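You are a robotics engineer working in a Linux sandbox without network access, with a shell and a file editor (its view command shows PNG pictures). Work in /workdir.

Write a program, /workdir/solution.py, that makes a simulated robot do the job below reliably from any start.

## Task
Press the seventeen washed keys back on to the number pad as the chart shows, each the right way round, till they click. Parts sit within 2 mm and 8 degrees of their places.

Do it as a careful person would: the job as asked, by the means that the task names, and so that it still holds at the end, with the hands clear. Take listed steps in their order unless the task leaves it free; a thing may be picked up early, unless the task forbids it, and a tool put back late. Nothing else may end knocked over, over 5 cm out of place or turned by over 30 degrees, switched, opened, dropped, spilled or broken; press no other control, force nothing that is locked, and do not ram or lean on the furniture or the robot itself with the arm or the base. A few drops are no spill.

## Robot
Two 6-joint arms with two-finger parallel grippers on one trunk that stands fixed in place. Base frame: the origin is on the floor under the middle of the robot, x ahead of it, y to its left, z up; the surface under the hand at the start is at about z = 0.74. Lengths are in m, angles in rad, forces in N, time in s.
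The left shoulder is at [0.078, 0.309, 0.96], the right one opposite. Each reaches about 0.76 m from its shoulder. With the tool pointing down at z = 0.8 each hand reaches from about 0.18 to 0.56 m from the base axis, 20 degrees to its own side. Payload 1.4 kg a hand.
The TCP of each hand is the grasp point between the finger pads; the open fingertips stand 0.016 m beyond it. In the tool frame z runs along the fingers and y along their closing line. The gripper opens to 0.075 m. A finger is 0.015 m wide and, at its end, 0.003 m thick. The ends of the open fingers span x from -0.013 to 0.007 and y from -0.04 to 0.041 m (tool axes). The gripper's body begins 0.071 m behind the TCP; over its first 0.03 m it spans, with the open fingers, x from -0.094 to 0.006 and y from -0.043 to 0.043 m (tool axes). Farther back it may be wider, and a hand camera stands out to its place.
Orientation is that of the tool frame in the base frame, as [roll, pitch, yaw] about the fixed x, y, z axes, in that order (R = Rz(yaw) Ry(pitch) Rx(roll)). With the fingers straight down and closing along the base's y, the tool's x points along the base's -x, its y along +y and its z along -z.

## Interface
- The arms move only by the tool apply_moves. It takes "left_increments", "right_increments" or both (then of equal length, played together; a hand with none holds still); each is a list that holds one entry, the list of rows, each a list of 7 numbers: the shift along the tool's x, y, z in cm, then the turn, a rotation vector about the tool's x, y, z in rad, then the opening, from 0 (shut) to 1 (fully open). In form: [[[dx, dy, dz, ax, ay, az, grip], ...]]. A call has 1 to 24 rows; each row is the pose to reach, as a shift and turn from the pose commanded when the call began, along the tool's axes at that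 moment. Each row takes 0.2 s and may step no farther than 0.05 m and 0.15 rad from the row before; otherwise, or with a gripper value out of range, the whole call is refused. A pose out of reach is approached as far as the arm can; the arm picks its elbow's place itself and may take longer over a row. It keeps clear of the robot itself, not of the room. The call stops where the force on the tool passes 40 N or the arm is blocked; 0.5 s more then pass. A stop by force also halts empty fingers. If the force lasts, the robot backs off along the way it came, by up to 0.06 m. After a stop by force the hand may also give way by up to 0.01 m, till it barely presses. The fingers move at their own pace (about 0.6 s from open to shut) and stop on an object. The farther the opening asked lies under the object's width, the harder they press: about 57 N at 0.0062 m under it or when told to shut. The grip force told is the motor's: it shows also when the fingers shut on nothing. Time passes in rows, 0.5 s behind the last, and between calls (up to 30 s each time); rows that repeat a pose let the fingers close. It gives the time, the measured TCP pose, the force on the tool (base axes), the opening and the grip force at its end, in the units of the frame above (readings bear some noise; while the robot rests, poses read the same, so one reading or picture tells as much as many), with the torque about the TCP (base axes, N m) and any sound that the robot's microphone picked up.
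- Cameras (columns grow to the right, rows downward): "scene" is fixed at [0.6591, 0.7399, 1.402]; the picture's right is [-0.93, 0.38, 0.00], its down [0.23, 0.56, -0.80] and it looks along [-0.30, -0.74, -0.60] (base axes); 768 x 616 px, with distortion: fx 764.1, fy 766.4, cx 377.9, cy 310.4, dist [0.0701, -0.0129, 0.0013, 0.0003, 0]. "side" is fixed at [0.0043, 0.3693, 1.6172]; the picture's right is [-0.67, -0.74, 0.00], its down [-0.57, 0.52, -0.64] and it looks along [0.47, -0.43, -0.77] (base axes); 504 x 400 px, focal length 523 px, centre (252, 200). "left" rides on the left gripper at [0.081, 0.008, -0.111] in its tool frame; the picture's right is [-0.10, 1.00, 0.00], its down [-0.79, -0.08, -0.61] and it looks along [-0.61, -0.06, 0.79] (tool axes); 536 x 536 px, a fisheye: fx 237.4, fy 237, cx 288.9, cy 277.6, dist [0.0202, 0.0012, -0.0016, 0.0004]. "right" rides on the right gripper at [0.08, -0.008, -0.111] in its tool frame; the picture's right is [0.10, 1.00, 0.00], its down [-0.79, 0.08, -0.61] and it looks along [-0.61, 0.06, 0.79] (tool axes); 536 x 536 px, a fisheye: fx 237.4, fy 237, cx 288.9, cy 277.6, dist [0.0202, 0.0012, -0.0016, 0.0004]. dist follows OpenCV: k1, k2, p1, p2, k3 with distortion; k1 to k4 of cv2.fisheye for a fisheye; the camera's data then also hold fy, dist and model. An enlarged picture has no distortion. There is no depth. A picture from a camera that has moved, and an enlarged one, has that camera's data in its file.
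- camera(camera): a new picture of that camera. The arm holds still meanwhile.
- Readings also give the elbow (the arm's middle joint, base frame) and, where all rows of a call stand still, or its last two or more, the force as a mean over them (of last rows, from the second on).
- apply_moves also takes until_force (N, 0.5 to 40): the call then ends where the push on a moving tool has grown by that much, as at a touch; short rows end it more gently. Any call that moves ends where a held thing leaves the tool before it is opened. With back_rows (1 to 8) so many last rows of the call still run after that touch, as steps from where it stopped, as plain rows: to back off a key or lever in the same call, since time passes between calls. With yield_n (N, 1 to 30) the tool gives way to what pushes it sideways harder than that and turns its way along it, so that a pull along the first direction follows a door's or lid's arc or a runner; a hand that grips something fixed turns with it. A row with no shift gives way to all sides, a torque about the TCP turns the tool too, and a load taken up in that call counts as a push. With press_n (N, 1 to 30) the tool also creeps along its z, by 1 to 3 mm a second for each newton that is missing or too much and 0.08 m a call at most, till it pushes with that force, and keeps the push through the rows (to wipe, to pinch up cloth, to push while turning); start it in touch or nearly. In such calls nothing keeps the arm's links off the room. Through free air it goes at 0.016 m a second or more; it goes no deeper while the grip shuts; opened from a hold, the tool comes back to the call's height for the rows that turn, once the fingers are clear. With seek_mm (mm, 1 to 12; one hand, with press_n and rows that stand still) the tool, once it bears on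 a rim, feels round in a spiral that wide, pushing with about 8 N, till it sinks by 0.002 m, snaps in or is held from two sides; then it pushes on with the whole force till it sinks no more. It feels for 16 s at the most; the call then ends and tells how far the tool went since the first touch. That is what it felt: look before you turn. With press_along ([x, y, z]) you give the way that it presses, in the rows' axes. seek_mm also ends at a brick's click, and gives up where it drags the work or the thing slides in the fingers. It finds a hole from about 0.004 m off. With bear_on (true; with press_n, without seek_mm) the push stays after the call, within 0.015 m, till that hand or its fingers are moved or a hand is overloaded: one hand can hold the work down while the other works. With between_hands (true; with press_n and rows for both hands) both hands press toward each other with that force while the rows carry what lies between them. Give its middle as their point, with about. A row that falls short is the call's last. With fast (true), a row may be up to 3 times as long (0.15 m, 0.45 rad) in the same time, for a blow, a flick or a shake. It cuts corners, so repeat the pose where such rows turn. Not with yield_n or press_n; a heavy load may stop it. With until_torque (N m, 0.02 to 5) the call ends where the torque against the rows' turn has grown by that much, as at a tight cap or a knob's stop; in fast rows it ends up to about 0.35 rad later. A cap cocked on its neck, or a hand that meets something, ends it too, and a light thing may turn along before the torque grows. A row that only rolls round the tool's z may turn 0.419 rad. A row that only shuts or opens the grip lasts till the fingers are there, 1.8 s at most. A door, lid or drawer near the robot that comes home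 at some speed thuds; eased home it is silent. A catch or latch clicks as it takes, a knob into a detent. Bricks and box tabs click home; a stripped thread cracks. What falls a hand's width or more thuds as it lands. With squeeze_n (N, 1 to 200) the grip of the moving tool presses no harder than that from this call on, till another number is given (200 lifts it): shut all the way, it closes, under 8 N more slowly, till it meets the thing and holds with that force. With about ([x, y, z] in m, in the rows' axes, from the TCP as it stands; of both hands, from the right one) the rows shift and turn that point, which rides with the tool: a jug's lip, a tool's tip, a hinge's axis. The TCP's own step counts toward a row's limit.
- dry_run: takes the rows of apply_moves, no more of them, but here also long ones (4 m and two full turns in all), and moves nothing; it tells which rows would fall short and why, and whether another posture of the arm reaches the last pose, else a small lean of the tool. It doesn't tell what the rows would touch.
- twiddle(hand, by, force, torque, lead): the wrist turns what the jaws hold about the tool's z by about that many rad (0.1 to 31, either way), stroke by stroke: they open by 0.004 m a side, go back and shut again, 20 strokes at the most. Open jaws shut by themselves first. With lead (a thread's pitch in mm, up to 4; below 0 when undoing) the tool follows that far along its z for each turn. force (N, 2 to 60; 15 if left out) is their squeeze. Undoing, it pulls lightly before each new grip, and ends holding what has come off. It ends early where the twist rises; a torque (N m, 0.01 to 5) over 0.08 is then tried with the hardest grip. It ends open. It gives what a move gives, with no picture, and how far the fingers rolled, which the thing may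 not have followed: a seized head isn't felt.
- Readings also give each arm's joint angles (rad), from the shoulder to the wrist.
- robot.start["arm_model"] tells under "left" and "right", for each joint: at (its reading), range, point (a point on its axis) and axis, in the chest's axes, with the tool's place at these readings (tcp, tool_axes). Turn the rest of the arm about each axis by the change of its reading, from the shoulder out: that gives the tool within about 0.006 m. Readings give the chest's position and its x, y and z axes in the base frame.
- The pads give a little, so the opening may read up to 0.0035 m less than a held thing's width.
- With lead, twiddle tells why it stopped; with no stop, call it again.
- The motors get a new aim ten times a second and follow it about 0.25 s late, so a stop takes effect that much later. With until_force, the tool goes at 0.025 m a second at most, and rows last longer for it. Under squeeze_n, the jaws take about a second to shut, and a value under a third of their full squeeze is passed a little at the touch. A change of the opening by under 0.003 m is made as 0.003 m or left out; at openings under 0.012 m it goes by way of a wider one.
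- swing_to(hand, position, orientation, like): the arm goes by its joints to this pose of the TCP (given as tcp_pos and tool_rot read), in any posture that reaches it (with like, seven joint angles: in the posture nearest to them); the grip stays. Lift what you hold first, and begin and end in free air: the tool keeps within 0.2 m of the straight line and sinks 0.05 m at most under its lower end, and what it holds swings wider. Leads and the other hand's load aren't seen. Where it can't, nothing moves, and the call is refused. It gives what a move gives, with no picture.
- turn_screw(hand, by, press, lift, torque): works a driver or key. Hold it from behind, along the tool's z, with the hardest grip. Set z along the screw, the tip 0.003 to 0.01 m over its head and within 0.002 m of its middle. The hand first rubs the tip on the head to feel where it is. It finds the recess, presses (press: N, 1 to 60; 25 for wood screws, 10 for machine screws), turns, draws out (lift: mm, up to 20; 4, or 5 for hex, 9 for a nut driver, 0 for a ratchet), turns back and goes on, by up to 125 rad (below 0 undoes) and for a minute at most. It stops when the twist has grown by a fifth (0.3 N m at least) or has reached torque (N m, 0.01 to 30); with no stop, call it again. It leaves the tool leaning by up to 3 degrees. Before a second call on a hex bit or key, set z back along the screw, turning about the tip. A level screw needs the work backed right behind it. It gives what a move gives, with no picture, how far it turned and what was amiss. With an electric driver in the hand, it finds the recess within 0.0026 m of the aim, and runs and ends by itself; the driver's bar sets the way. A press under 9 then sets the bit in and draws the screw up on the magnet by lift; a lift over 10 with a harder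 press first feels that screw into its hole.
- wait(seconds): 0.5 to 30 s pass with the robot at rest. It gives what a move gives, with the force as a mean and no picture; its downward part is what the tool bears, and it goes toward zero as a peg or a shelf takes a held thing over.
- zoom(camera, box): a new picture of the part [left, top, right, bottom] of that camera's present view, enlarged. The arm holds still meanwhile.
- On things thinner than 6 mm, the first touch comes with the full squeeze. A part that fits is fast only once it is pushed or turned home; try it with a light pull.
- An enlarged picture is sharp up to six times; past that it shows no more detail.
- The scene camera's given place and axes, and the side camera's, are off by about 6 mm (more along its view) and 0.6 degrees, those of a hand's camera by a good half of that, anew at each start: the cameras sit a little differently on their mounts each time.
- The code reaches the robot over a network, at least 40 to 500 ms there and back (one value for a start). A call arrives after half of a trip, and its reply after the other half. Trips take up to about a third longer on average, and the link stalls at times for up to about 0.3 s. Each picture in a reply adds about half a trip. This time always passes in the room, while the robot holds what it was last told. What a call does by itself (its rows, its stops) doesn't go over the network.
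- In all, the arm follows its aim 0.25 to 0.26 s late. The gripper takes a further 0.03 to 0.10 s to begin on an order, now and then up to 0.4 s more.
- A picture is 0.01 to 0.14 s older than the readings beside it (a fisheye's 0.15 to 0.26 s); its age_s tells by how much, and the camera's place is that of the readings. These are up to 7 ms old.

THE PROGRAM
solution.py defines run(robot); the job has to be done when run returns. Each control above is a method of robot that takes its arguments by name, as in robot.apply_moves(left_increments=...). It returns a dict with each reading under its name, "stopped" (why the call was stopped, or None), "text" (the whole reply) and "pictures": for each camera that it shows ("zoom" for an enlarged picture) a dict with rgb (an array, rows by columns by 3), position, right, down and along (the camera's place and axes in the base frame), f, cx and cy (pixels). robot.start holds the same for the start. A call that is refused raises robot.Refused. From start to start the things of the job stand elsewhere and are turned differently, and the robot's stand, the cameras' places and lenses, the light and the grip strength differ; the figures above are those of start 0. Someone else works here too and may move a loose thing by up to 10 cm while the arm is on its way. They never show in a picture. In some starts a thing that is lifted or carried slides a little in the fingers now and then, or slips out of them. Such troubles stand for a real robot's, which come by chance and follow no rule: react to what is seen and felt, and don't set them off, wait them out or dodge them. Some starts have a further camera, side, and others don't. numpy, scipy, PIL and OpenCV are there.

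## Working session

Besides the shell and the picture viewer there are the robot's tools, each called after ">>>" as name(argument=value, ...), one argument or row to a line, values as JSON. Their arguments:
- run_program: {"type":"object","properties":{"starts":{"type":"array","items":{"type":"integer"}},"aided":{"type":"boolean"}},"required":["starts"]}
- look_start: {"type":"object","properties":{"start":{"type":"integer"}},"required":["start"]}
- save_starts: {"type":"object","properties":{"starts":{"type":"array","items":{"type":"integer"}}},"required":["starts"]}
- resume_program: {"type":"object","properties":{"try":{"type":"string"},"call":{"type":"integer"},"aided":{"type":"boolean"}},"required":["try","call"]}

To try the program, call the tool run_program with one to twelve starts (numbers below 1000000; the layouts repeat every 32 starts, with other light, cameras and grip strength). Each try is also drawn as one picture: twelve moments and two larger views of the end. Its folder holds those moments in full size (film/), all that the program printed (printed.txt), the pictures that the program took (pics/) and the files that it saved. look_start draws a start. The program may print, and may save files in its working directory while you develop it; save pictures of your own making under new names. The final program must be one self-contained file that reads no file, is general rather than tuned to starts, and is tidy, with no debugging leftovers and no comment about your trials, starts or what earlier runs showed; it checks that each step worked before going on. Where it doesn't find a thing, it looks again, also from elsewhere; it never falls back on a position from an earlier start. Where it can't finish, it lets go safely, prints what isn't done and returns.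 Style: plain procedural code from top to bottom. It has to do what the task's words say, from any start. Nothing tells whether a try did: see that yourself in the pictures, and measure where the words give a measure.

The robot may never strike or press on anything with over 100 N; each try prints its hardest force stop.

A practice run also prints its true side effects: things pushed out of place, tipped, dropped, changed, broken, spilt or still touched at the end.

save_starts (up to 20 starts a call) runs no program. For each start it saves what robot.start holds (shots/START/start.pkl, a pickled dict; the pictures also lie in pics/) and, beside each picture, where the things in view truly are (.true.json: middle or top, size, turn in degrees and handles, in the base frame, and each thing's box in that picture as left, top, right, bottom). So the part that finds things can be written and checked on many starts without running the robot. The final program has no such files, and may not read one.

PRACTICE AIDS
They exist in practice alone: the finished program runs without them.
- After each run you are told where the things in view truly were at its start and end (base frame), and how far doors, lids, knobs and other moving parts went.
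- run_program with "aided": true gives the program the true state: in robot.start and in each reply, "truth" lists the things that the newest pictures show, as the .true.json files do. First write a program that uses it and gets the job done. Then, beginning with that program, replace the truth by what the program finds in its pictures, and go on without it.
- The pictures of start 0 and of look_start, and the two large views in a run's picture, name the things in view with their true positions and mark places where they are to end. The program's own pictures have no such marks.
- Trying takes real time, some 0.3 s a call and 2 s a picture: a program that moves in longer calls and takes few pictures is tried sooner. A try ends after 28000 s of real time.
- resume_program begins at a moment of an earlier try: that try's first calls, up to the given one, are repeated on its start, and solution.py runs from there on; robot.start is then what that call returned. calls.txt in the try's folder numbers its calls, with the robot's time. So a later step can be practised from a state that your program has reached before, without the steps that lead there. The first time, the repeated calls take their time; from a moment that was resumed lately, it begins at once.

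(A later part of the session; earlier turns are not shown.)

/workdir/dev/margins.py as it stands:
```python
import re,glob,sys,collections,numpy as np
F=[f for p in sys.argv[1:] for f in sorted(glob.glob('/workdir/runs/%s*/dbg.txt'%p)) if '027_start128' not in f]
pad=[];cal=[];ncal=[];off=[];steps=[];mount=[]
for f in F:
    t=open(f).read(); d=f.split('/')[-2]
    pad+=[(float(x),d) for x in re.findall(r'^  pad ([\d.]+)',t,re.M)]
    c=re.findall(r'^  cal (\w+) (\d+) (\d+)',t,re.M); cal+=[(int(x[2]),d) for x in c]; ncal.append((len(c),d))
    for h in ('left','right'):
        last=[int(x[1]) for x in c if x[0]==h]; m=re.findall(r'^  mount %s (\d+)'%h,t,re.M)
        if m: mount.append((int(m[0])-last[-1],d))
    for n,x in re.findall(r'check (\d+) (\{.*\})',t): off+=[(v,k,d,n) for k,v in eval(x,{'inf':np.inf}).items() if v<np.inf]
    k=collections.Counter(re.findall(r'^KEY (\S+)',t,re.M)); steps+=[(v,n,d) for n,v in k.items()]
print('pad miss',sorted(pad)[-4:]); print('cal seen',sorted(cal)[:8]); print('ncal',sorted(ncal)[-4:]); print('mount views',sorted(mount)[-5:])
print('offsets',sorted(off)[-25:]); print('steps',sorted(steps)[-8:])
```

>>> run_program(
  starts=[139,141,142,143,144,145,146,147,148,149,150,160],
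)

```text
start 139: the program ran to its end; ended at 1646 s after 942 calls; force stops 0; side effects: none; picture: runs/028_start139/film.png
truly, at the start (base frame, m): blue key middle [0.492, -0.286, 0.747], turned -68.0 degrees; grey key middle [0.381, 0.114, 0.747], turned -30.0 degrees; grey key middle [0.531, 0.083, 0.747], turned -48.0 degrees; grey key middle [0.491, 0.227, 0.747], turned -97.0 degrees; white key middle [0.512, -0.238, 0.747], turned -84.0 degrees; white key middle [0.594, 0.111, 0.747], turned -80.0 degrees; white key middle [0.64, -0.23, 0.747], turned -76.0 degrees; grey key middle [0.567, 0.267, 0.747], turned -56.0 degrees; white key middle [0.444, -0.153, 0.747], turned -48.0 degrees; white key middle [0.331, 0.267, 0.747], turned -76.0 degrees; white key middle [0.487, 0.085, 0.747], turned -60.0 degrees; white key middle [0.371, -0.238, 0.747], turned -73.0 degrees; white key middle [0.578, -0.196, 0.747], turned -68.0 degrees; white key middle [0.489, -0.179, 0.747], turned -80.0 degrees; orange key middle [0.576, -0.292, 0.747], turned -98.0 degrees; white key middle [0.388, -0.15, 0.747], turned 32.0 degrees
truly, at the end (base frame, m): blue key middle [0.532, -0.002, 0.772], turned -91.0 degrees; grey key middle [0.532, -0.021, 0.772], turned -90.0 degrees; grey key middle [0.532, -0.04, 0.772], turned -90.0 degrees; grey key middle [0.532, -0.059, 0.772], turned -90.0 degrees; white key middle [0.513, -0.002, 0.772], turned -90.0 degrees; white key middle [0.513, -0.021, 0.772], turned -90.0 degrees; white key middle [0.513, -0.04, 0.772], turned -90.0 degrees; grey key middle [0.503, -0.059, 0.772], turned -90.0 degrees; white key middle [0.494, -0.002, 0.772], turned -90.0 degrees; white key middle [0.494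, -0.021, 0.772], turned -91.0 degrees; white key middle [0.494, -0.04, 0.772], turned -91.0 degrees; white key middle [0.475, -0.001, 0.772], turned -90.0 degrees; white key middle [0.475, -0.021, 0.772], turned -90.0 degrees; white key middle [0.475, -0.04, 0.772], turned -90.0 degrees; orange key middle [0.465, -0.059, 0.772], turned -90.0 degrees; white key middle [0.456, -0.011, 0.772], turned -90.0 degrees
All seventeen keys are home.

start 141: the program ran to its end; ended at 1554 s after 841 calls; force stops 0; side effects: none; picture: runs/028_start141/film.png
truly, at the start (base frame, m): blue key middle [0.442, -0.299, 0.747], turned -72.0 degrees; grey key middle [0.483, 0.193, 0.747], turned -75.0 degrees; grey key middle [0.385, 0.105, 0.747], turned -91.0 degrees; grey key middle [0.54, 0.195, 0.747], turned -81.0 degrees; white key middle [0.38, -0.055, 0.747], turned -61.0 degrees; white key middle [0.55, 0.127, 0.747], turned -116.0 degrees; white key middle [0.641, -0.287, 0.747], turned -43.0 degrees; grey key middle [0.534, 0.31, 0.747], turned -114.0 degrees; white key middle [0.425, -0.247, 0.747], turned -95.0 degrees; white key middle [0.358, 0.287, 0.747], turned -135.0 degrees; white key middle [0.391, 0.021, 0.747], turned -54.0 degrees; white key middle [0.449, -0.379, 0.747], turned -55.0 degrees; white key middle [0.537, -0.216, 0.747], turned -67.0 degrees; white key middle [0.493, -0.17, 0.747], turned -92.0 degrees; orange key middle [0.39, -0.295, 0.747], turned -91.0 degrees; white key middle [0.489, -0.248, 0.747], turned -28.0 degrees
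truly, at the end (base frame, m): blue key middle [0.532, -0.001, 0.772], turned -90.0 degrees; grey key middle [0.532, -0.02, 0.772], turned -90.0 degrees; grey key middle [0.532, -0.039, 0.772], turned -90.0 degrees; grey key middle [0.532, -0.058, 0.772], turned -90.0 degrees; white key middle [0.513, -0.001, 0.772], turned -90.0 degrees; white key middle [0.513, -0.02, 0.772], turned -90.0 degrees; white key middle [0.512, -0.039, 0.772], turned -90.0 degrees; grey key middle [0.503, -0.058, 0.772], turned -90.0 degrees; white key middle [0.493, -0.001, 0.772], turned -90.0 degrees; white key middle [0.493, -0.02, 0.772], turned -90.0 degrees; white key middle [0.493, -0.039, 0.772], turned -90.0 degrees; white key middle [0.474, -0.001, 0.772], turned -90.0 degrees; white key middle [0.474, -0.02, 0.772], turned -90.0 degrees; white key middle [0.474, -0.039, 0.772], turned -90.0 degrees; orange key middle [0.465, -0.058, 0.772], turned -90.0 degrees; white key middle [0.455, -0.011, 0.772], turned -90.0 degrees
All seventeen keys are home.

start 142: the program ran to its end; ended at 1482 s after 849 calls; force stops 0; side effects: none; picture: runs/028_start142/film.png
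truly, at the start (base frame, m): blue key middle [0.462, -0.279, 0.747], turned -121.0 degrees; grey key middle [0.395, 0.112, 0.747], turned -84.0 degrees; grey key middle [0.464, 0.209, 0.747], turned -94.0 degrees; grey key middle [0.533, 0.215, 0.747], turned -56.0 degrees; white key middle [0.348, -0.078, 0.747], turned -85.0 degrees; white key middle [0.571, 0.156, 0.747], turned -94.0 degrees; white key middle [0.518, -0.27, 0.747], turned -57.0 degrees; grey key middle [0.583, 0.296, 0.747], turned -120.0 degrees; white key middle [0.625, -0.267, 0.747], turned -144.0 degrees; white key middle [0.385, 0.151, 0.747], turned -115.0 degrees; white key middle [0.565, 0.073, 0.747], turned -89.0 degrees; white key middle [0.549, -0.232, 0.747], turned -85.0 degrees; white key middle [0.577, -0.169, 0.747], turned -41.0 degrees; white key middle [0.504, -0.218, 0.747], turned -47.0 degrees; orange key middle [0.387, -0.242, 0.747], turned -62.0 degrees; white key middle [0.38, -0.176, 0.747], turned -21.0 degrees
truly, at the end (base frame, m): blue key middle [0.532, -0.002, 0.772], turned -90.0 degrees; grey key middle [0.532, -0.021, 0.772], turned -89.0 degrees; grey key middle [0.532, -0.04, 0.772], turned -89.0 degrees; grey key middle [0.533, -0.059, 0.772], turned -90.0 degrees; white key middle [0.513, -0.002, 0.772], turned -90.0 degrees; white key middle [0.513, -0.021, 0.772], turned -89.0 degrees; white key middle [0.513, -0.04, 0.772], turned -90.0 degrees; grey key middle [0.504, -0.059, 0.772], turned -88.0 degrees; white key middle [0.494, -0.002, 0.772], turned -90.0 degrees; white key middle [0.494, -0.021, 0.772], turned -90.0 degrees; white key middle [0.494, -0.04, 0.772], turned -90.0 degrees; white key middle [0.475, -0.002, 0.772], turned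 -90.0 degrees; white key middle [0.475, -0.021, 0.772], turned -90.0 degrees; white key middle [0.475, -0.04, 0.772], turned -90.0 degrees; orange key middle [0.466, -0.059, 0.772], turned -89.0 degrees; white key middle [0.456, -0.012, 0.772], turned -90.0 degrees
All seventeen keys are home.

start 143: the program ran to its end; ended at 1470 s after 790 calls; force stops 0; side effects: none; picture: runs/028_start143/film.png
truly, at the start (base frame, m): blue key middle [0.494, -0.232, 0.747], turned -122.0 degrees; grey key middle [0.5, 0.197, 0.747], turned -78.0 degrees; grey key middle [0.364, 0.082, 0.747], turned -103.0 degrees; grey key middle [0.575, 0.174, 0.747], turned -51.0 degrees; white key middle [0.33, -0.108, 0.747], turned -54.0 degrees; white key middle [0.611, 0.069, 0.747], turned -138.0 degrees; white key middle [0.602, -0.279, 0.747], turned -95.0 degrees; grey key middle [0.582, 0.293, 0.747], turned -50.0 degrees; white key middle [0.433, -0.247, 0.747], turned -146.0 degrees; white key middle [0.399, 0.274, 0.747], turned -83.0 degrees; white key middle [0.422, 0.061, 0.747], turned -78.0 degrees; white key middle [0.534, -0.376, 0.747], turned -105.0 degrees; white key middle [0.453, -0.207, 0.747], turned -71.0 degrees; white key middle [0.416, -0.155, 0.747], turned -55.0 degrees; orange key middle [0.499, -0.32, 0.747], turned -78.0 degrees; white key middle [0.495, -0.272, 0.747], turned -8.0 degrees
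truly, at the end (base frame, m): blue key middle [0.532, -0.002, 0.772], turned -90.0 degrees; grey key middle [0.532, -0.021, 0.772], turned -90.0 degrees; grey key middle [0.532, -0.04, 0.772], turned -90.0 degrees; grey key middle [0.532, -0.059, 0.772], turned -90.0 degrees; white key middle [0.513, -0.002, 0.772], turned -90.0 degrees; white key middle [0.513, -0.021, 0.772], turned -90.0 degrees; white key middle [0.513, -0.04, 0.772], turned -90.0 degrees; grey key middle [0.503, -0.059, 0.772], turned -90.0 degrees; white key middle [0.494, -0.002, 0.772], turned -90.0 degrees; white key middle [0.494, -0.021, 0.772], turned -90.0 degrees; white key middle [0.494, -0.04, 0.772], turned -90.0 degrees; white key middle [0.475, -0.002, 0.772], turned -90.0 degrees; white key middle [0.475, -0.021, 0.772], turned -90.0 degrees; white key middle [0.475, -0.04, 0.772], turned -90.0 degrees; orange key middle [0.465, -0.059, 0.772], turned -90.0 degrees; white key middle [0.456, -0.011, 0.772], turned -90.0 degrees
All seventeen keys are home.

start 144: the program ran to its end; ended at 1589 s after 958 calls; force stops 0; side effects: none; picture: runs/028_start144/film.png
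truly, at the start (base frame, m): blue key middle [0.368, -0.036, 0.747], turned -112.0 degrees; grey key middle [0.373, 0.261, 0.747], turned -66.0 degrees; grey key middle [0.445, 0.288, 0.747], turned -74.0 degrees; grey key middle [0.512, 0.275, 0.747], turned -44.0 degrees; white key middle [0.501, -0.128, 0.747], turned -61.0 degrees; white key middle [0.586, 0.153, 0.747], turned -99.0 degrees; white key middle [0.6, -0.142, 0.747], turned -56.0 degrees; grey key middle [0.615, 0.262, 0.747], turned -51.0 degrees; white key middle [0.557, -0.128, 0.747], turned -137.0 degrees; white key middle [0.381, 0.305, 0.747], turned -74.0 degrees; white key middle [0.39, 0.208, 0.747], turned -57.0 degrees; white key middle [0.435, -0.29, 0.747], turned -66.0 degrees; white key middle [0.608, 0.036, 0.747], turned -45.0 degrees; white key middle [0.416, -0.068, 0.747], turned -67.0 degrees; orange key middle [0.375, -0.144, 0.747], turned -108.0 degrees; white key middle [0.584, -0.202, 0.747], turned 6.0 degrees
truly, at the end (base frame, m): blue key middle [0.532, 0.099, 0.772], turned -90.0 degrees; grey key middle [0.532, 0.08, 0.772], turned -90.0 degrees; grey key middle [0.532, 0.061, 0.772], turned -90.0 degrees; grey key middle [0.532, 0.042, 0.772], turned -90.0 degrees; white key middle [0.513, 0.099, 0.772], turned -90.0 degrees; white key middle [0.513, 0.08, 0.772], turned -90.0 degrees; white key middle [0.513, 0.061, 0.772], turned -90.0 degrees; grey key middle [0.503, 0.042, 0.772], turned -90.0 degrees; white key middle [0.493, 0.099, 0.772], turned -90.0 degrees; white key middle [0.494, 0.08, 0.772], turned -90.0 degrees; white key middle [0.494, 0.061, 0.772], turned -90.0 degrees; white key middle [0.474, 0.099, 0.772], turned -91.0 degrees; white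 key middle [0.474, 0.08, 0.772], turned -90.0 degrees; white key middle [0.475, 0.061, 0.772], turned -90.0 degrees; orange key middle [0.465, 0.041, 0.772], turned -90.0 degrees; white key middle [0.455, 0.089, 0.772], turned -90.0 degrees
All seventeen keys are home.

start 145: the program ran to its end; ended at 1377 s after 768 calls; force stops 0; side effects: none; picture: runs/028_start145/film.png
truly, at the start (base frame, m): blue key middle [0.363, -0.085, 0.747], turned -88.0 degrees; grey key middle [0.502, 0.283, 0.747], turned -96.0 degrees; grey key middle [0.344, 0.185, 0.747], turned -41.0 degrees; grey key middle [0.601, 0.262, 0.747], turned -33.0 degrees; white key middle [0.468, -0.199, 0.747], turned -75.0 degrees; white key middle [0.626, 0.131, 0.747], turned -83.0 degrees; white key middle [0.514, -0.229, 0.747], turned -84.0 degrees; grey key middle [0.385, 0.315, 0.747], turned -115.0 degrees; white key middle [0.581, -0.237, 0.747], turned -89.0 degrees; white key middle [0.548, 0.219, 0.747], turned -78.0 degrees; white key middle [0.53, 0.119, 0.747], turned -74.0 degrees; white key middle [0.485, -0.336, 0.747], turned -113.0 degrees; white key middle [0.607, -0.048, 0.747], turned -70.0 degrees; white key middle [0.419, -0.157, 0.747], turned -80.0 degrees; orange key middle [0.593, -0.166, 0.747], turned -115.0 degrees; white key middle [0.425, -0.081, 0.747], turned 28.0 degrees
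truly, at the end (base frame, m): blue key middle [0.532, 0.049, 0.772], turned -90.0 degrees; grey key middle [0.532, 0.03, 0.772], turned -90.0 degrees; grey key middle [0.532, 0.011, 0.772], turned -90.0 degrees; grey key middle [0.532, -0.008, 0.772], turned -90.0 degrees; white key middle [0.513, 0.049, 0.772], turned -90.0 degrees; white key middle [0.513, 0.03, 0.772], turned -90.0 degrees; white key middle [0.513, 0.011, 0.772], turned -90.0 degrees; grey key middle [0.503, -0.008, 0.772], turned -90.0 degrees; white key middle [0.494, 0.049, 0.772], turned -90.0 degrees; white key middle [0.494, 0.03, 0.772], turned -90.0 degrees; white key middle [0.494, 0.011, 0.772], turned -90.0 degrees; white key middle [0.475, 0.049, 0.772], turned -90.0 degrees; white key middle [0.475, 0.03, 0.772], turned -90.0 degrees; white key middle [0.475, 0.011, 0.772], turned -90.0 degrees; orange key middle [0.465, -0.008, 0.772], turned -90.0 degrees; white key middle [0.456, 0.039, 0.772], turned -90.0 degrees
All seventeen keys are home.

start 146: the program ran to its end; ended at 1748 s after 995 calls; force stops 0; side effects: none; picture: runs/028_start146/film.png
truly, at the start (base frame, m): blue key middle [0.407, -0.314, 0.747], turned -131.0 degrees; grey key middle [0.375, 0.097, 0.747], turned -84.0 degrees; grey key middle [0.547, 0.196, 0.747], turned -58.0 degrees; grey key middle [0.471, 0.166, 0.747], turned -79.0 degrees; white key middle [0.45, -0.283, 0.747], turned -83.0 degrees; white key middle [0.588, 0.113, 0.747], turned -140.0 degrees; white key middle [0.629, -0.355, 0.747], turned -104.0 degrees; grey key middle [0.388, 0.258, 0.747], turned -48.0 degrees; white key middle [0.628, -0.31, 0.747], turned -96.0 degrees; white key middle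 [0.524, 0.131, 0.747], turned -86.0 degrees; white key middle [0.608, 0.061, 0.747], turned -51.0 degrees; white key middle [0.362, -0.317, 0.747], turned -58.0 degrees; white key middle [0.624, -0.201, 0.747], turned -65.0 degrees; white key middle [0.424, -0.181, 0.747], turned -52.0 degrees; orange key middle [0.489, -0.377, 0.747], turned -88.0 degrees; white key middle [0.619, -0.258, 0.747], turned -1.0 degrees
truly, at the end (base frame, m): blue key middle [0.532, -0.051, 0.772], turned -90.0 degrees; grey key middle [0.532, -0.07, 0.772], turned -90.0 degrees; grey key middle [0.532, -0.089, 0.772], turned -90.0 degrees; grey key middle [0.532, -0.108, 0.772], turned -90.0 degrees; white key middle [0.512, -0.051, 0.772], turned -90.0 degrees; white key middle [0.512, -0.07, 0.772], turned -90.0 degrees; white key middle [0.512, -0.089, 0.772], turned -90.0 degrees; grey key middle [0.503, -0.108, 0.772], turned -90.0 degrees; white key middle [0.493, -0.051, 0.772], turned -90.0 degrees; white key middle [0.493, -0.07, 0.772], turned -90.0 degrees; white key middle [0.493, -0.089, 0.772], turned -90.0 degrees; white key middle [0.474, -0.051, 0.772], turned -90.0 degrees; white key middle [0.474, -0.07, 0.772], turned -90.0 degrees; white key middle [0.474, -0.089, 0.772], turned -90.0 degrees; orange key middle [0.465, -0.108, 0.772], turned -90.0 degrees; white key middle [0.455, -0.061, 0.772], turned -90.0 degrees
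All seventeen keys are home.

start 147: the program ran to its end; ended at 1404 s after 833 calls; force stops 0; side effects: none; picture: runs/028_start147/film.png
truly, at the start (base frame, m): blue key middle [0.332, -0.21, 0.747], turned -129.0 degrees; grey key middle [0.504, 0.165, 0.747], turned -57.0 degrees; grey key middle [0.348, 0.116, 0.747], turned -48.0 degrees; grey key middle [0.509, 0.207, 0.747], turned -102.0 degrees; white key middle [0.395, -0.203, 0.747], turned -46.0 degrees; white key middle [0.597, 0.049, 0.747], turned -77.0 degrees; white key middle [0.476, -0.278, 0.747], turned -97.0 degrees; grey key middle [0.384, 0.177, 0.747], turned -80.0 degrees; white key middle [0.561, -0.279, 0.747], turned -136.0 degrees; white key middle [0.576, 0.199, 0.747], turned -126.0 degrees; white key middle [0.366, -0.047, 0.747], turned -102.0 degrees; white key middle [0.364, -0.353, 0.747], turned -45.0 degrees; white key middle [0.536, -0.188, 0.747], turned 8.0 degrees; white key middle [0.406, -0.257, 0.747], turned -38.0 degrees; orange key middle [0.497, -0.402, 0.747], turned -180.0 degrees; white key middle [0.508, -0.343, 0.747], turned -11.0 degrees
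truly, at the end (base frame, m): blue key middle [0.532, -0.051, 0.772], turned -90.0 degrees; grey key middle [0.532, -0.07, 0.772], turned -90.0 degrees; grey key middle [0.532, -0.089, 0.772], turned -90.0 degrees; grey key middle [0.532, -0.108, 0.772], turned -90.0 degrees; white key middle [0.513, -0.051, 0.772], turned -90.0 degrees; white key middle [0.512, -0.07, 0.772], turned -90.0 degrees; white key middle [0.512, -0.089, 0.772], turned -90.0 degrees; grey key middle [0.503, -0.108, 0.772], turned -90.0 degrees; white key middle [0.493, -0.051, 0.772], turned -90.0 degrees; white key middle [0.493, -0.07, 0.772], turned -90.0 degrees; white key middle [0.493, -0.089, 0.772], turned -90.0 degrees; white key middle [0.474, -0.051, 0.772], turned -90.0 degrees; white key middle [0.474, -0.07, 0.772], turned -90.0 degrees; white key middle [0.474, -0.089, 0.772], turned -90.0 degrees; orange key middle [0.465, -0.108, 0.772], turned -90.0 degrees; white key middle [0.455, -0.061, 0.772], turned -90.0 degrees
All seventeen keys are home.

start 148: the program ran to its end; ended at 1691 s after 999 calls; force stops 0; side effects: none; picture: runs/028_start148/film.png
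truly, at the start (base frame, m): blue key middle [0.507, -0.366, 0.747], turned -63.0 degrees; grey key middle [0.404, 0.029, 0.747], turned -87.0 degrees; grey key middle [0.452, 0.088, 0.747], turned -78.0 degrees; grey key middle [0.589, 0.083, 0.747], turned -85.0 degrees; white key middle [0.444, -0.249, 0.747], turned -58.0 degrees; white key middle [0.456, -0.017, 0.747], turned -145.0 degrees; white key middle [0.576, -0.453, 0.747], turned -50.0 degrees; grey key middle [0.536, 0.157, 0.747], turned -115.0 degrees; white key middle [0.648, -0.376, 0.747], turned -96.0 degrees; white key middle [0.417, 0.201, 0.747], turned -94.0 degrees; white key middle [0.597, -0.03, 0.747], turned -48.0 degrees; white key middle [0.322, -0.326, 0.747], turned -92.0 degrees; white key middle [0.57, -0.229, 0.747], turned -63.0 degrees; white key middle [0.456, -0.307, 0.747], turned -89.0 degrees; orange key middle [0.517, -0.48, 0.747], turned -90.0 degrees; white key middle [0.393, -0.279, 0.747], turned -29.0 degrees
truly, at the end (base frame, m): blue key middle [0.532, -0.102, 0.772], turned -90.0 degrees; grey key middle [0.532, -0.121, 0.772], turned -90.0 degrees; grey key middle [0.532, -0.14, 0.772], turned -90.0 degrees; grey key middle [0.532, -0.159, 0.772], turned -90.0 degrees; white key middle [0.513, -0.102, 0.772], turned -91.0 degrees; white key middle [0.513, -0.121, 0.772], turned -90.0 degrees; white key middle [0.513, -0.14, 0.772], turned -90.0 degrees; grey key middle [0.503, -0.159, 0.772], turned -90.0 degrees; white key middle [0.494, -0.101, 0.772], turned -91.0 degrees; white key middle [0.494, -0.12, 0.772], turned -90.0 degrees; white key middle [0.494, -0.14, 0.772], turned -90.0 degrees; white key middle [0.475, -0.101, 0.772], turned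 -90.0 degrees; white key middle [0.475, -0.12, 0.772], turned -90.0 degrees; white key middle [0.475, -0.139, 0.772], turned -91.0 degrees; orange key middle [0.465, -0.158, 0.772], turned -90.0 degrees; white key middle [0.456, -0.111, 0.772], turned -90.0 degrees
All seventeen keys are home.

start 149: the program ran to its end; ended at 1369 s after 820 calls; force stops 0; side effects: none; picture: runs/028_start149/film.png
truly, at the start (base frame, m): blue key middle [0.492, -0.231, 0.747], turned -107.0 degrees; grey key middle [0.486, 0.122, 0.747], turned -48.0 degrees; grey key middle [0.409, 0.091, 0.747], turned -99.0 degrees; grey key middle [0.46, -0.013, 0.747], turned -48.0 degrees; white key middle [0.438, -0.317, 0.747], turned -81.0 degrees; white key middle [0.557, 0.004, 0.747], turned -98.0 degrees; white key middle [0.654, -0.379, 0.747], turned -47.0 degrees; grey key middle [0.502, 0.171, 0.747], turned -100.0 degrees; white key middle [0.603, -0.363, 0.747], turned -122.0 degrees; white key middle [0.576, 0.195, 0.747], turned -101.0 degrees; white key middle [0.594, -0.062, 0.747], turned -50.0 degrees; white key middle [0.369, -0.406, 0.747], turned -98.0 degrees; white key middle [0.556, -0.292, 0.747], turned -96.0 degrees; white key middle [0.394, -0.218, 0.747], turned -51.0 degrees; orange key middle [0.497, -0.419, 0.747], turned -116.0 degrees; white key middle [0.566, -0.241, 0.747], turned -23.0 degrees
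truly, at the end (base frame, m): blue key middle [0.532, -0.101, 0.772], turned -90.0 degrees; grey key middle [0.532, -0.12, 0.772], turned -90.0 degrees; grey key middle [0.532, -0.139, 0.772], turned -90.0 degrees; grey key middle [0.532, -0.158, 0.772], turned -90.0 degrees; white key middle [0.513, -0.101, 0.772], turned -90.0 degrees; white key middle [0.513, -0.12, 0.772], turned -90.0 degrees; white key middle [0.513, -0.139, 0.772], turned -90.0 degrees; grey key middle [0.504, -0.158, 0.772], turned -90.0 degrees; white key middle [0.494, -0.101, 0.772], turned -90.0 degrees; white key middle [0.494, -0.12, 0.772], turned -90.0 degrees; white key middle [0.494, -0.139, 0.772], turned -90.0 degrees; white key middle [0.475, -0.101, 0.772], turned -90.0 degrees; white key middle [0.475, -0.12, 0.772], turned -90.0 degrees; white key middle [0.475, -0.139, 0.772], turned -90.0 degrees; orange key middle [0.465, -0.158, 0.772], turned -90.0 degrees; white key middle [0.456, -0.111, 0.772], turned -90.0 degrees
All seventeen keys are home.

start 150: the program ran to its end; ended at 1833 s after 987 calls; force stops 0; side effects: none; picture: runs/028_start150/film.png
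truly, at the start (base frame, m): blue key middle [0.332, -0.153, 0.747], turned -89.0 degrees; grey key middle [0.365, 0.209, 0.747], turned -79.0 degrees; grey key middle [0.316, 0.2, 0.747], turned -101.0 degrees; grey key middle [0.556, 0.172, 0.747], turned -90.0 degrees; white key middle [0.324, -0.03, 0.747], turned -85.0 degrees; white key middle [0.542, 0.228, 0.747], turned -135.0 degrees; white key middle [0.501, -0.21, 0.747], turned -105.0 degrees; grey key middle [0.572, 0.42, 0.747], turned -47.0 degrees; white key middle [0.573, -0.167, 0.747], turned -125.0 degrees; white key middle [0.411, 0.399, 0.747], turned -73.0 degrees; white key middle [0.495, 0.177, 0.747], turned -47.0 degrees; white key middle [0.55, -0.217, 0.747], turned -80.0 degrees; white key middle [0.548, -0.115, 0.747], turned -66.0 degrees; white key middle [0.466, -0.066, 0.747], turned -49.0 degrees; orange key middle [0.429, -0.281, 0.747], turned -82.0 degrees; white key middle [0.369, -0.075, 0.747], turned -46.0 degrees
truly, at the end (base frame, m): blue key middle [0.532, 0.099, 0.772], turned -91.0 degrees; grey key middle [0.532, 0.079, 0.772], turned -90.0 degrees; grey key middle [0.532, 0.06, 0.772], turned 90.0 degrees; grey key middle [0.532, 0.041, 0.772], turned -90.0 degrees; white key middle [0.513, 0.099, 0.772], turned -90.0 degrees; white key middle [0.513, 0.08, 0.772], turned -90.0 degrees; white key middle [0.513, 0.06, 0.772], turned -90.0 degrees; grey key middle [0.503, 0.041, 0.772], turned -90.0 degrees; white key middle [0.494, 0.099, 0.772], turned -90.0 degrees; white key middle [0.494, 0.08, 0.772], turned -90.0 degrees; white key middle [0.493, 0.06, 0.772], turned -91.0 degrees; white key middle [0.474, 0.099, 0.772], turned -90.0 degrees; white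 key middle [0.474, 0.08, 0.772], turned -90.0 degrees; white key middle [0.474, 0.061, 0.772], turned -90.0 degrees; orange key middle [0.465, 0.041, 0.772], turned -90.0 degrees; white key middle [0.455, 0.089, 0.772], turned -90.0 degrees
All seventeen keys are home.

start 160: the program ran to its end; ended at 1683 s after 887 calls; force stops 0; side effects: none; picture: runs/028_start160/film.png
truly, at the start (base frame, m): blue key middle [0.481, -0.258, 0.747], turned -112.0 degrees; grey key middle [0.385, 0.198, 0.747], turned -81.0 degrees; grey key middle [0.489, 0.206, 0.747], turned -91.0 degrees; grey key middle [0.545, 0.21, 0.747], turned -62.0 degrees; white key middle [0.314, -0.128, 0.747], turned -107.0 degrees; white key middle [0.602, 0.057, 0.747], turned -128.0 degrees; white key middle [0.609, -0.242, 0.747], turned -104.0 degrees; grey key middle [0.382, 0.242, 0.747], turned -94.0 degrees; white key middle [0.662, -0.21, 0.747], turned -150.0 degrees; white key middle [0.549, 0.263, 0.747], turned -65.0 degrees; white key middle [0.46, 0.084, 0.747], turned -74.0 degrees; white key middle [0.479, -0.393, 0.747], turned -82.0 degrees; white key middle [0.456, -0.176, 0.747], turned -98.0 degrees; white key middle [0.386, -0.05, 0.747], turned -38.0 degrees; orange key middle [0.386, -0.236, 0.747], turned -95.0 degrees; white key middle [0.377, -0.285, 0.747], turned -14.0 degrees
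truly, at the end (base frame, m): blue key middle [0.532, -0.001, 0.772], turned -90.0 degrees; grey key middle [0.532, -0.02, 0.772], turned -90.0 degrees; grey key middle [0.532, -0.039, 0.772], turned -90.0 degrees; grey key middle [0.532, -0.058, 0.772], turned -90.0 degrees; white key middle [0.512, -0.001, 0.772], turned -89.0 degrees; white key middle [0.512, -0.02, 0.772], turned -90.0 degrees; white key middle [0.512, -0.039, 0.772], turned -90.0 degrees; grey key middle [0.503, -0.058, 0.772], turned -90.0 degrees; white key middle [0.493, -0.001, 0.772], turned -91.0 degrees; white key middle [0.493, -0.02, 0.772], turned -90.0 degrees; white key middle [0.493, -0.039, 0.772], turned -90.0 degrees; white key middle [0.474, -0.001, 0.772], turned -90.0 degrees; white key middle [0.474, -0.02, 0.772], turned -90.0 degrees; white key middle [0.474, -0.039, 0.772], turned -90.0 degrees; orange key middle [0.465, -0.058, 0.772], turned -90.0 degrees; white key middle [0.455, -0.011, 0.772], turned -90.0 degrees
All seventeen keys are home.
```

```bash
cd /workdir; python dev/margins.py 028; cat dev/story.py; python dev/story.py 28 150 | head -40 | cut -c1-170
```

```text
pad miss [(0.5742003960251344, '028_start146'), (0.7342866243804581, '028_start139'), (0.789728823557507, '028_start149'), (0.8361435662013825, '028_start141')]
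cal seen [(14, '028_start148'), (15, '028_start144'), (15, '028_start150'), (16, '028_start139'), (16, '028_start141'), (17, '028_start139'), (17, '028_start139'), (17, '028_start139')]
ncal [(6, '028_start148'), (6, '028_start149'), (6, '028_start150'), (6, '028_start160')]
mount views [(2, '028_start149'), (2, '028_start150'), (2, '028_start150'), (2, '028_start160'), (2, '028_start160')]
offsets [(0.2, '/', '028_start146', '81'), (0.2, 'Del', '028_start146', '267'), (0.2, 'Del', '028_start160', '246'), (0.21, '-', '028_start160', '124'), (0.21, 'Del', '028_start144', '249'), (0.22, '-', '028_start147', '112'), (0.22, '/', '028_start141', '114'), (0.22, 'Del', '028_start143', '228'), (0.22, 'Del', '028_start148', '249')]
steps [(2, 'x', '028_start146'), (2, 'x', '028_start160'), (3, '-', '028_start146'), (3, '/', '028_start160'), (3, '7', '028_start146'), (3, '8', '028_start139'), (3, '9', '028_start150'), (3, 'x', '028_start150')]
import sys,re,glob
def story(d):
    out=[]; n=0
    for l in open(d+'/dbg.txt'):
        w=l.split()
        if not w: continue
        if w[0] in('see',): n=w[2]
        if w[0] in('held','check','read','fallen','over'): n=w[1]
        if l.startswith('FORCED'): out.append('\n   DROP %s@%s'%(w[2],w[3]))
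        elif w[0]=='CHANGE': out.append('chg%s%s'%(w[1],'-' if w[-1]=='None' else ''))
        elif w[0]=='SCOOP': out.append('scoop%s:%.0f'%(w[1],float(w[2])*1000))
        elif w[0]=='KEY':
            out.append(w[1]+('(t%s)'%w[-1] if int(w[-1])>30 else 'r' if float(w[3])>3.2 else ''))
        elif w[0]=='PRESS': out.append('P'+w[1])
        elif w[0]=='NO': out.append('NOPLAN@%s'%n)
        elif w[0]=='SET' and not out[-1].startswith('\n'): out.append('aside@%s'%n)
        elif w[0]=='PAD' and w[1]=='MOVED?': out.append('moved@%s'%w[2])
        elif w[0]=='>>' and 'blocked' not in l: out.append('SLIP' if 'left the tool' in l else 'FORCE' if 'force' in l else l.strip()[:30])
        elif w[0]=='see' and w[-1]=='True': out.append('unseen@%s'%n)
    return ' '.join(out)
for d in sorted(glob.glob('/workdir/runs/%03d_start%s'%(int(sys.argv[1]),sys.argv[2] if sys.argv[2:] else '*'))): print(d.split('start')[1],story(d))
150 Numr Num / xr x SLIP aside@108 chg111- x - 7r 7 8 9r 9 unseen@162 9 4r 4 5 6 + 1r 1 2r 2 3r 3 0 Del Enter
```

```bash
cd /workdir && python dev/story.py 28 | cut -c1-200; grep -n "^KEY x" runs/028_start150/dbg.txt; awk '/^KEY x/{c++} c>=2' runs/028_start150/dbg.txt | head -40 | cut -c1-160
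```

```text
139 Num / aside@79 / x -r - 7 8 unseen@122 8r 8 9 4 5r 5 6 aside@178 6 +r + 1 2 3 0 Del Enter
141 Num unseen@64 Num / x aside@91 x -r - 7 8 9r 9 4 5 6 +r + 1 2 3 0 Del Enter
142 Num / xr x -r - 7 8 aside@126 8 9 4r 4 5 6 +r + 1 2 3 0 Del Enter
143 Num / x -r - 7r 7 8 9 4 5 6 +r + 1 2 3 0 Del Enter
144 Num / x - 7r 7 8 9r 9 4r 4 5 SLIP aside@140 chg143- 5 6 + 1r 1 2 3 aside@214 3 0r 0 Del Enter aside@254 Enter
145 Num / unseen@67 / x - aside@92 - 7r 7 8 9 4r 4 5 6 + 1 2 3 0 Del Enter
146 Num / xr x -r - aside@101 - 7 aside@120 7 SLIP aside@127 7 8r 8 9 4 5r 5 6 +r + 1 2 3 0r 0 Delr Del Enter
147 Num /r / x -r - 7 8 9 4 5r 5 6 +r + 1 2 3 0 Del Enter
148 Num / x -r - 7 8 9 4 5r 5 6 +r + 1r 1 2 3 0 Del Enter
149 Num /r / x - 7 8r 8 9r 9 4 5r 5 6 +r + 1 2 3 0 Del Enter
150 Numr Num / xr x SLIP aside@108 chg111- x - 7r 7 8 9r 9 unseen@162 9 4r 4 5 6 + 1r 1 2r 2 3r 3 0 Del Enter
160 Num / aside@71 / aside@76 / xr x -r - 7r 7 8 9 4r 4 5 6 +r + 1 2 3 0r 0 Del Enter
87:KEY x cost inf ('left', 20) t 534.5 call 262 [304.5 199.7 748.8] -100 0
94:KEY x cost 0.1 ('left', 25) t 566.6 call 276 [377.6   1.9 746.2] -89 0
107:KEY x cost 0.1 ('left', 25) t 604.5 call 300 [379.2  -2.6 747.6] -90 0
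KEY x cost 0.1 ('left', 25) t 566.6 call 276 [377.6   1.9 746.2] -89 0
   see x 105 [0.97, 0.92] (array([ 1.4,  1.2,  1.1,  0.1, -0.8,  0.1]), 'z 740.2')
   see x 106 [0.96, 0.9] (array([ 1.7,  1.6, -0.1,  0.4, -0.7,  0.3]), 'z 740.0')
     trim 4 3.61 -> 0.87
   see x 107 [0.96, 0.82] (array([-0.4,  0.3,  0. ,  0.3, -0.6, -0. ]), 'z 740.0')
     trim 0 0.69 -> 0.69
   held 108 [0.96, 0.96] [-0.1  0.5 -0.2  0.1  0.   0.4] 0.0146 [ 0.1 -1.  10.2]
   >> STOP stopped in row 7 (left hand): the held thing left the tool; the commanded pose is now the measured one
  SET ASIDE x 0.0
   check 109 {'x': inf}
   check 110 {'x': inf}
  CHANGE 111 [] True None
  read 113 x 0.99 0.86 [379.2  -2.6 740.6] -90
KEY x cost 0.1 ('left', 25) t 604.5 call 300 [379.2  -2.6 747.6] -90 0
   see x 114 [0.97, 0.86] (array([ 0.4,  0.4,  0.1,  0.1, -0.7, -0.2]), 'z 740.6')
   see x 115 [0.96, 0.84] (array([ 1.2,  0.7, -0.3,  0.3, -0.7,  0.3]), 'z 740.0')
     trim 2 9.92 -> 0.41
   see x 116 [0.96, 0.72] (array([-0.5, -0.5, -0.2,  0.3, -0.7, -0.1]), 'z 739.9')
     trim 2 1.07 -> 0.97
   held 117 [0.96, 0.97] [ 0.   0.9 -0.1 -0.1 -0.8  0.3] 0.0146 [ 0.1 -1.2 10.2]
   held 118 [0.87, 0.89] [ 0.1 -0.3 -0.   0.8 -0.1 -0.1] 0.0146 [ 0.1 -0.7 10.3]
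   over 118 [ 3.5 -0.9 23.5  0.9 -0.4 -0.6]
   held 119 [0.97, 0.56] [-0.   0.   0.1 -0.1  0.1 -0. ] 0.0144 [ 0.1 -0.7 10.1]
   over 119 [ 6.3  4.8  9.6  0.9 -0.6 -0.2]
     trim 1 12.64 -> 0.86
   held 120 [0.97, 0.87] [ 0.   0.1 -0.2 -0.5  0.   0. ] 0.0144 [ 0.1 -1.  10.3]
   over 120 [ 1.3  1.3  8.  -0.3  0.6  0.2]
     trim 3 1.05 -> 0.32
   held 121 [0.97, 0.67] [ 0.   0.1 -0.3 -1.  -0.1 -0. ] 0.0144 [ 0.  -1.2 10.5]
   over 121 [-0.3 -0.3  1.5 -1.7  1.2  0.1]
     press 15 [1.94, -1.09, 12.4] snap 0.0144
   open 0.0144 0.0174 rose 15.3
   check 122 {}
KEY - cost 0.3 ('left', 30) t 654.3 call 331 [544.3 174.9 748.9] -88 0
   see - 124 [0.98, 0.88] (array([ 0.6,  0.3, -0.4,  0.2, -0.6, -0. ]), 'z 741.5')
   see - 125 [0.95, 0.71] (array([ 0.1,  0. , -0.6,  0.4, -0.6, -0.2]), 'z 740.3')
     trim 4 3.10 -> 0.73
   see - 126 [0.95, 0.72] (array([ 0.5, -0.3,  0.4,  0.1, -0.8, -0. ]), 'z 740.5')
     trim FAILED 2 1.63 -> 8.94
   see - 127 [0.96, 0.7] (array([-0.1,  0.1, -0.7, -0. , -0.7, -0.2]), 'z 739.7')
```

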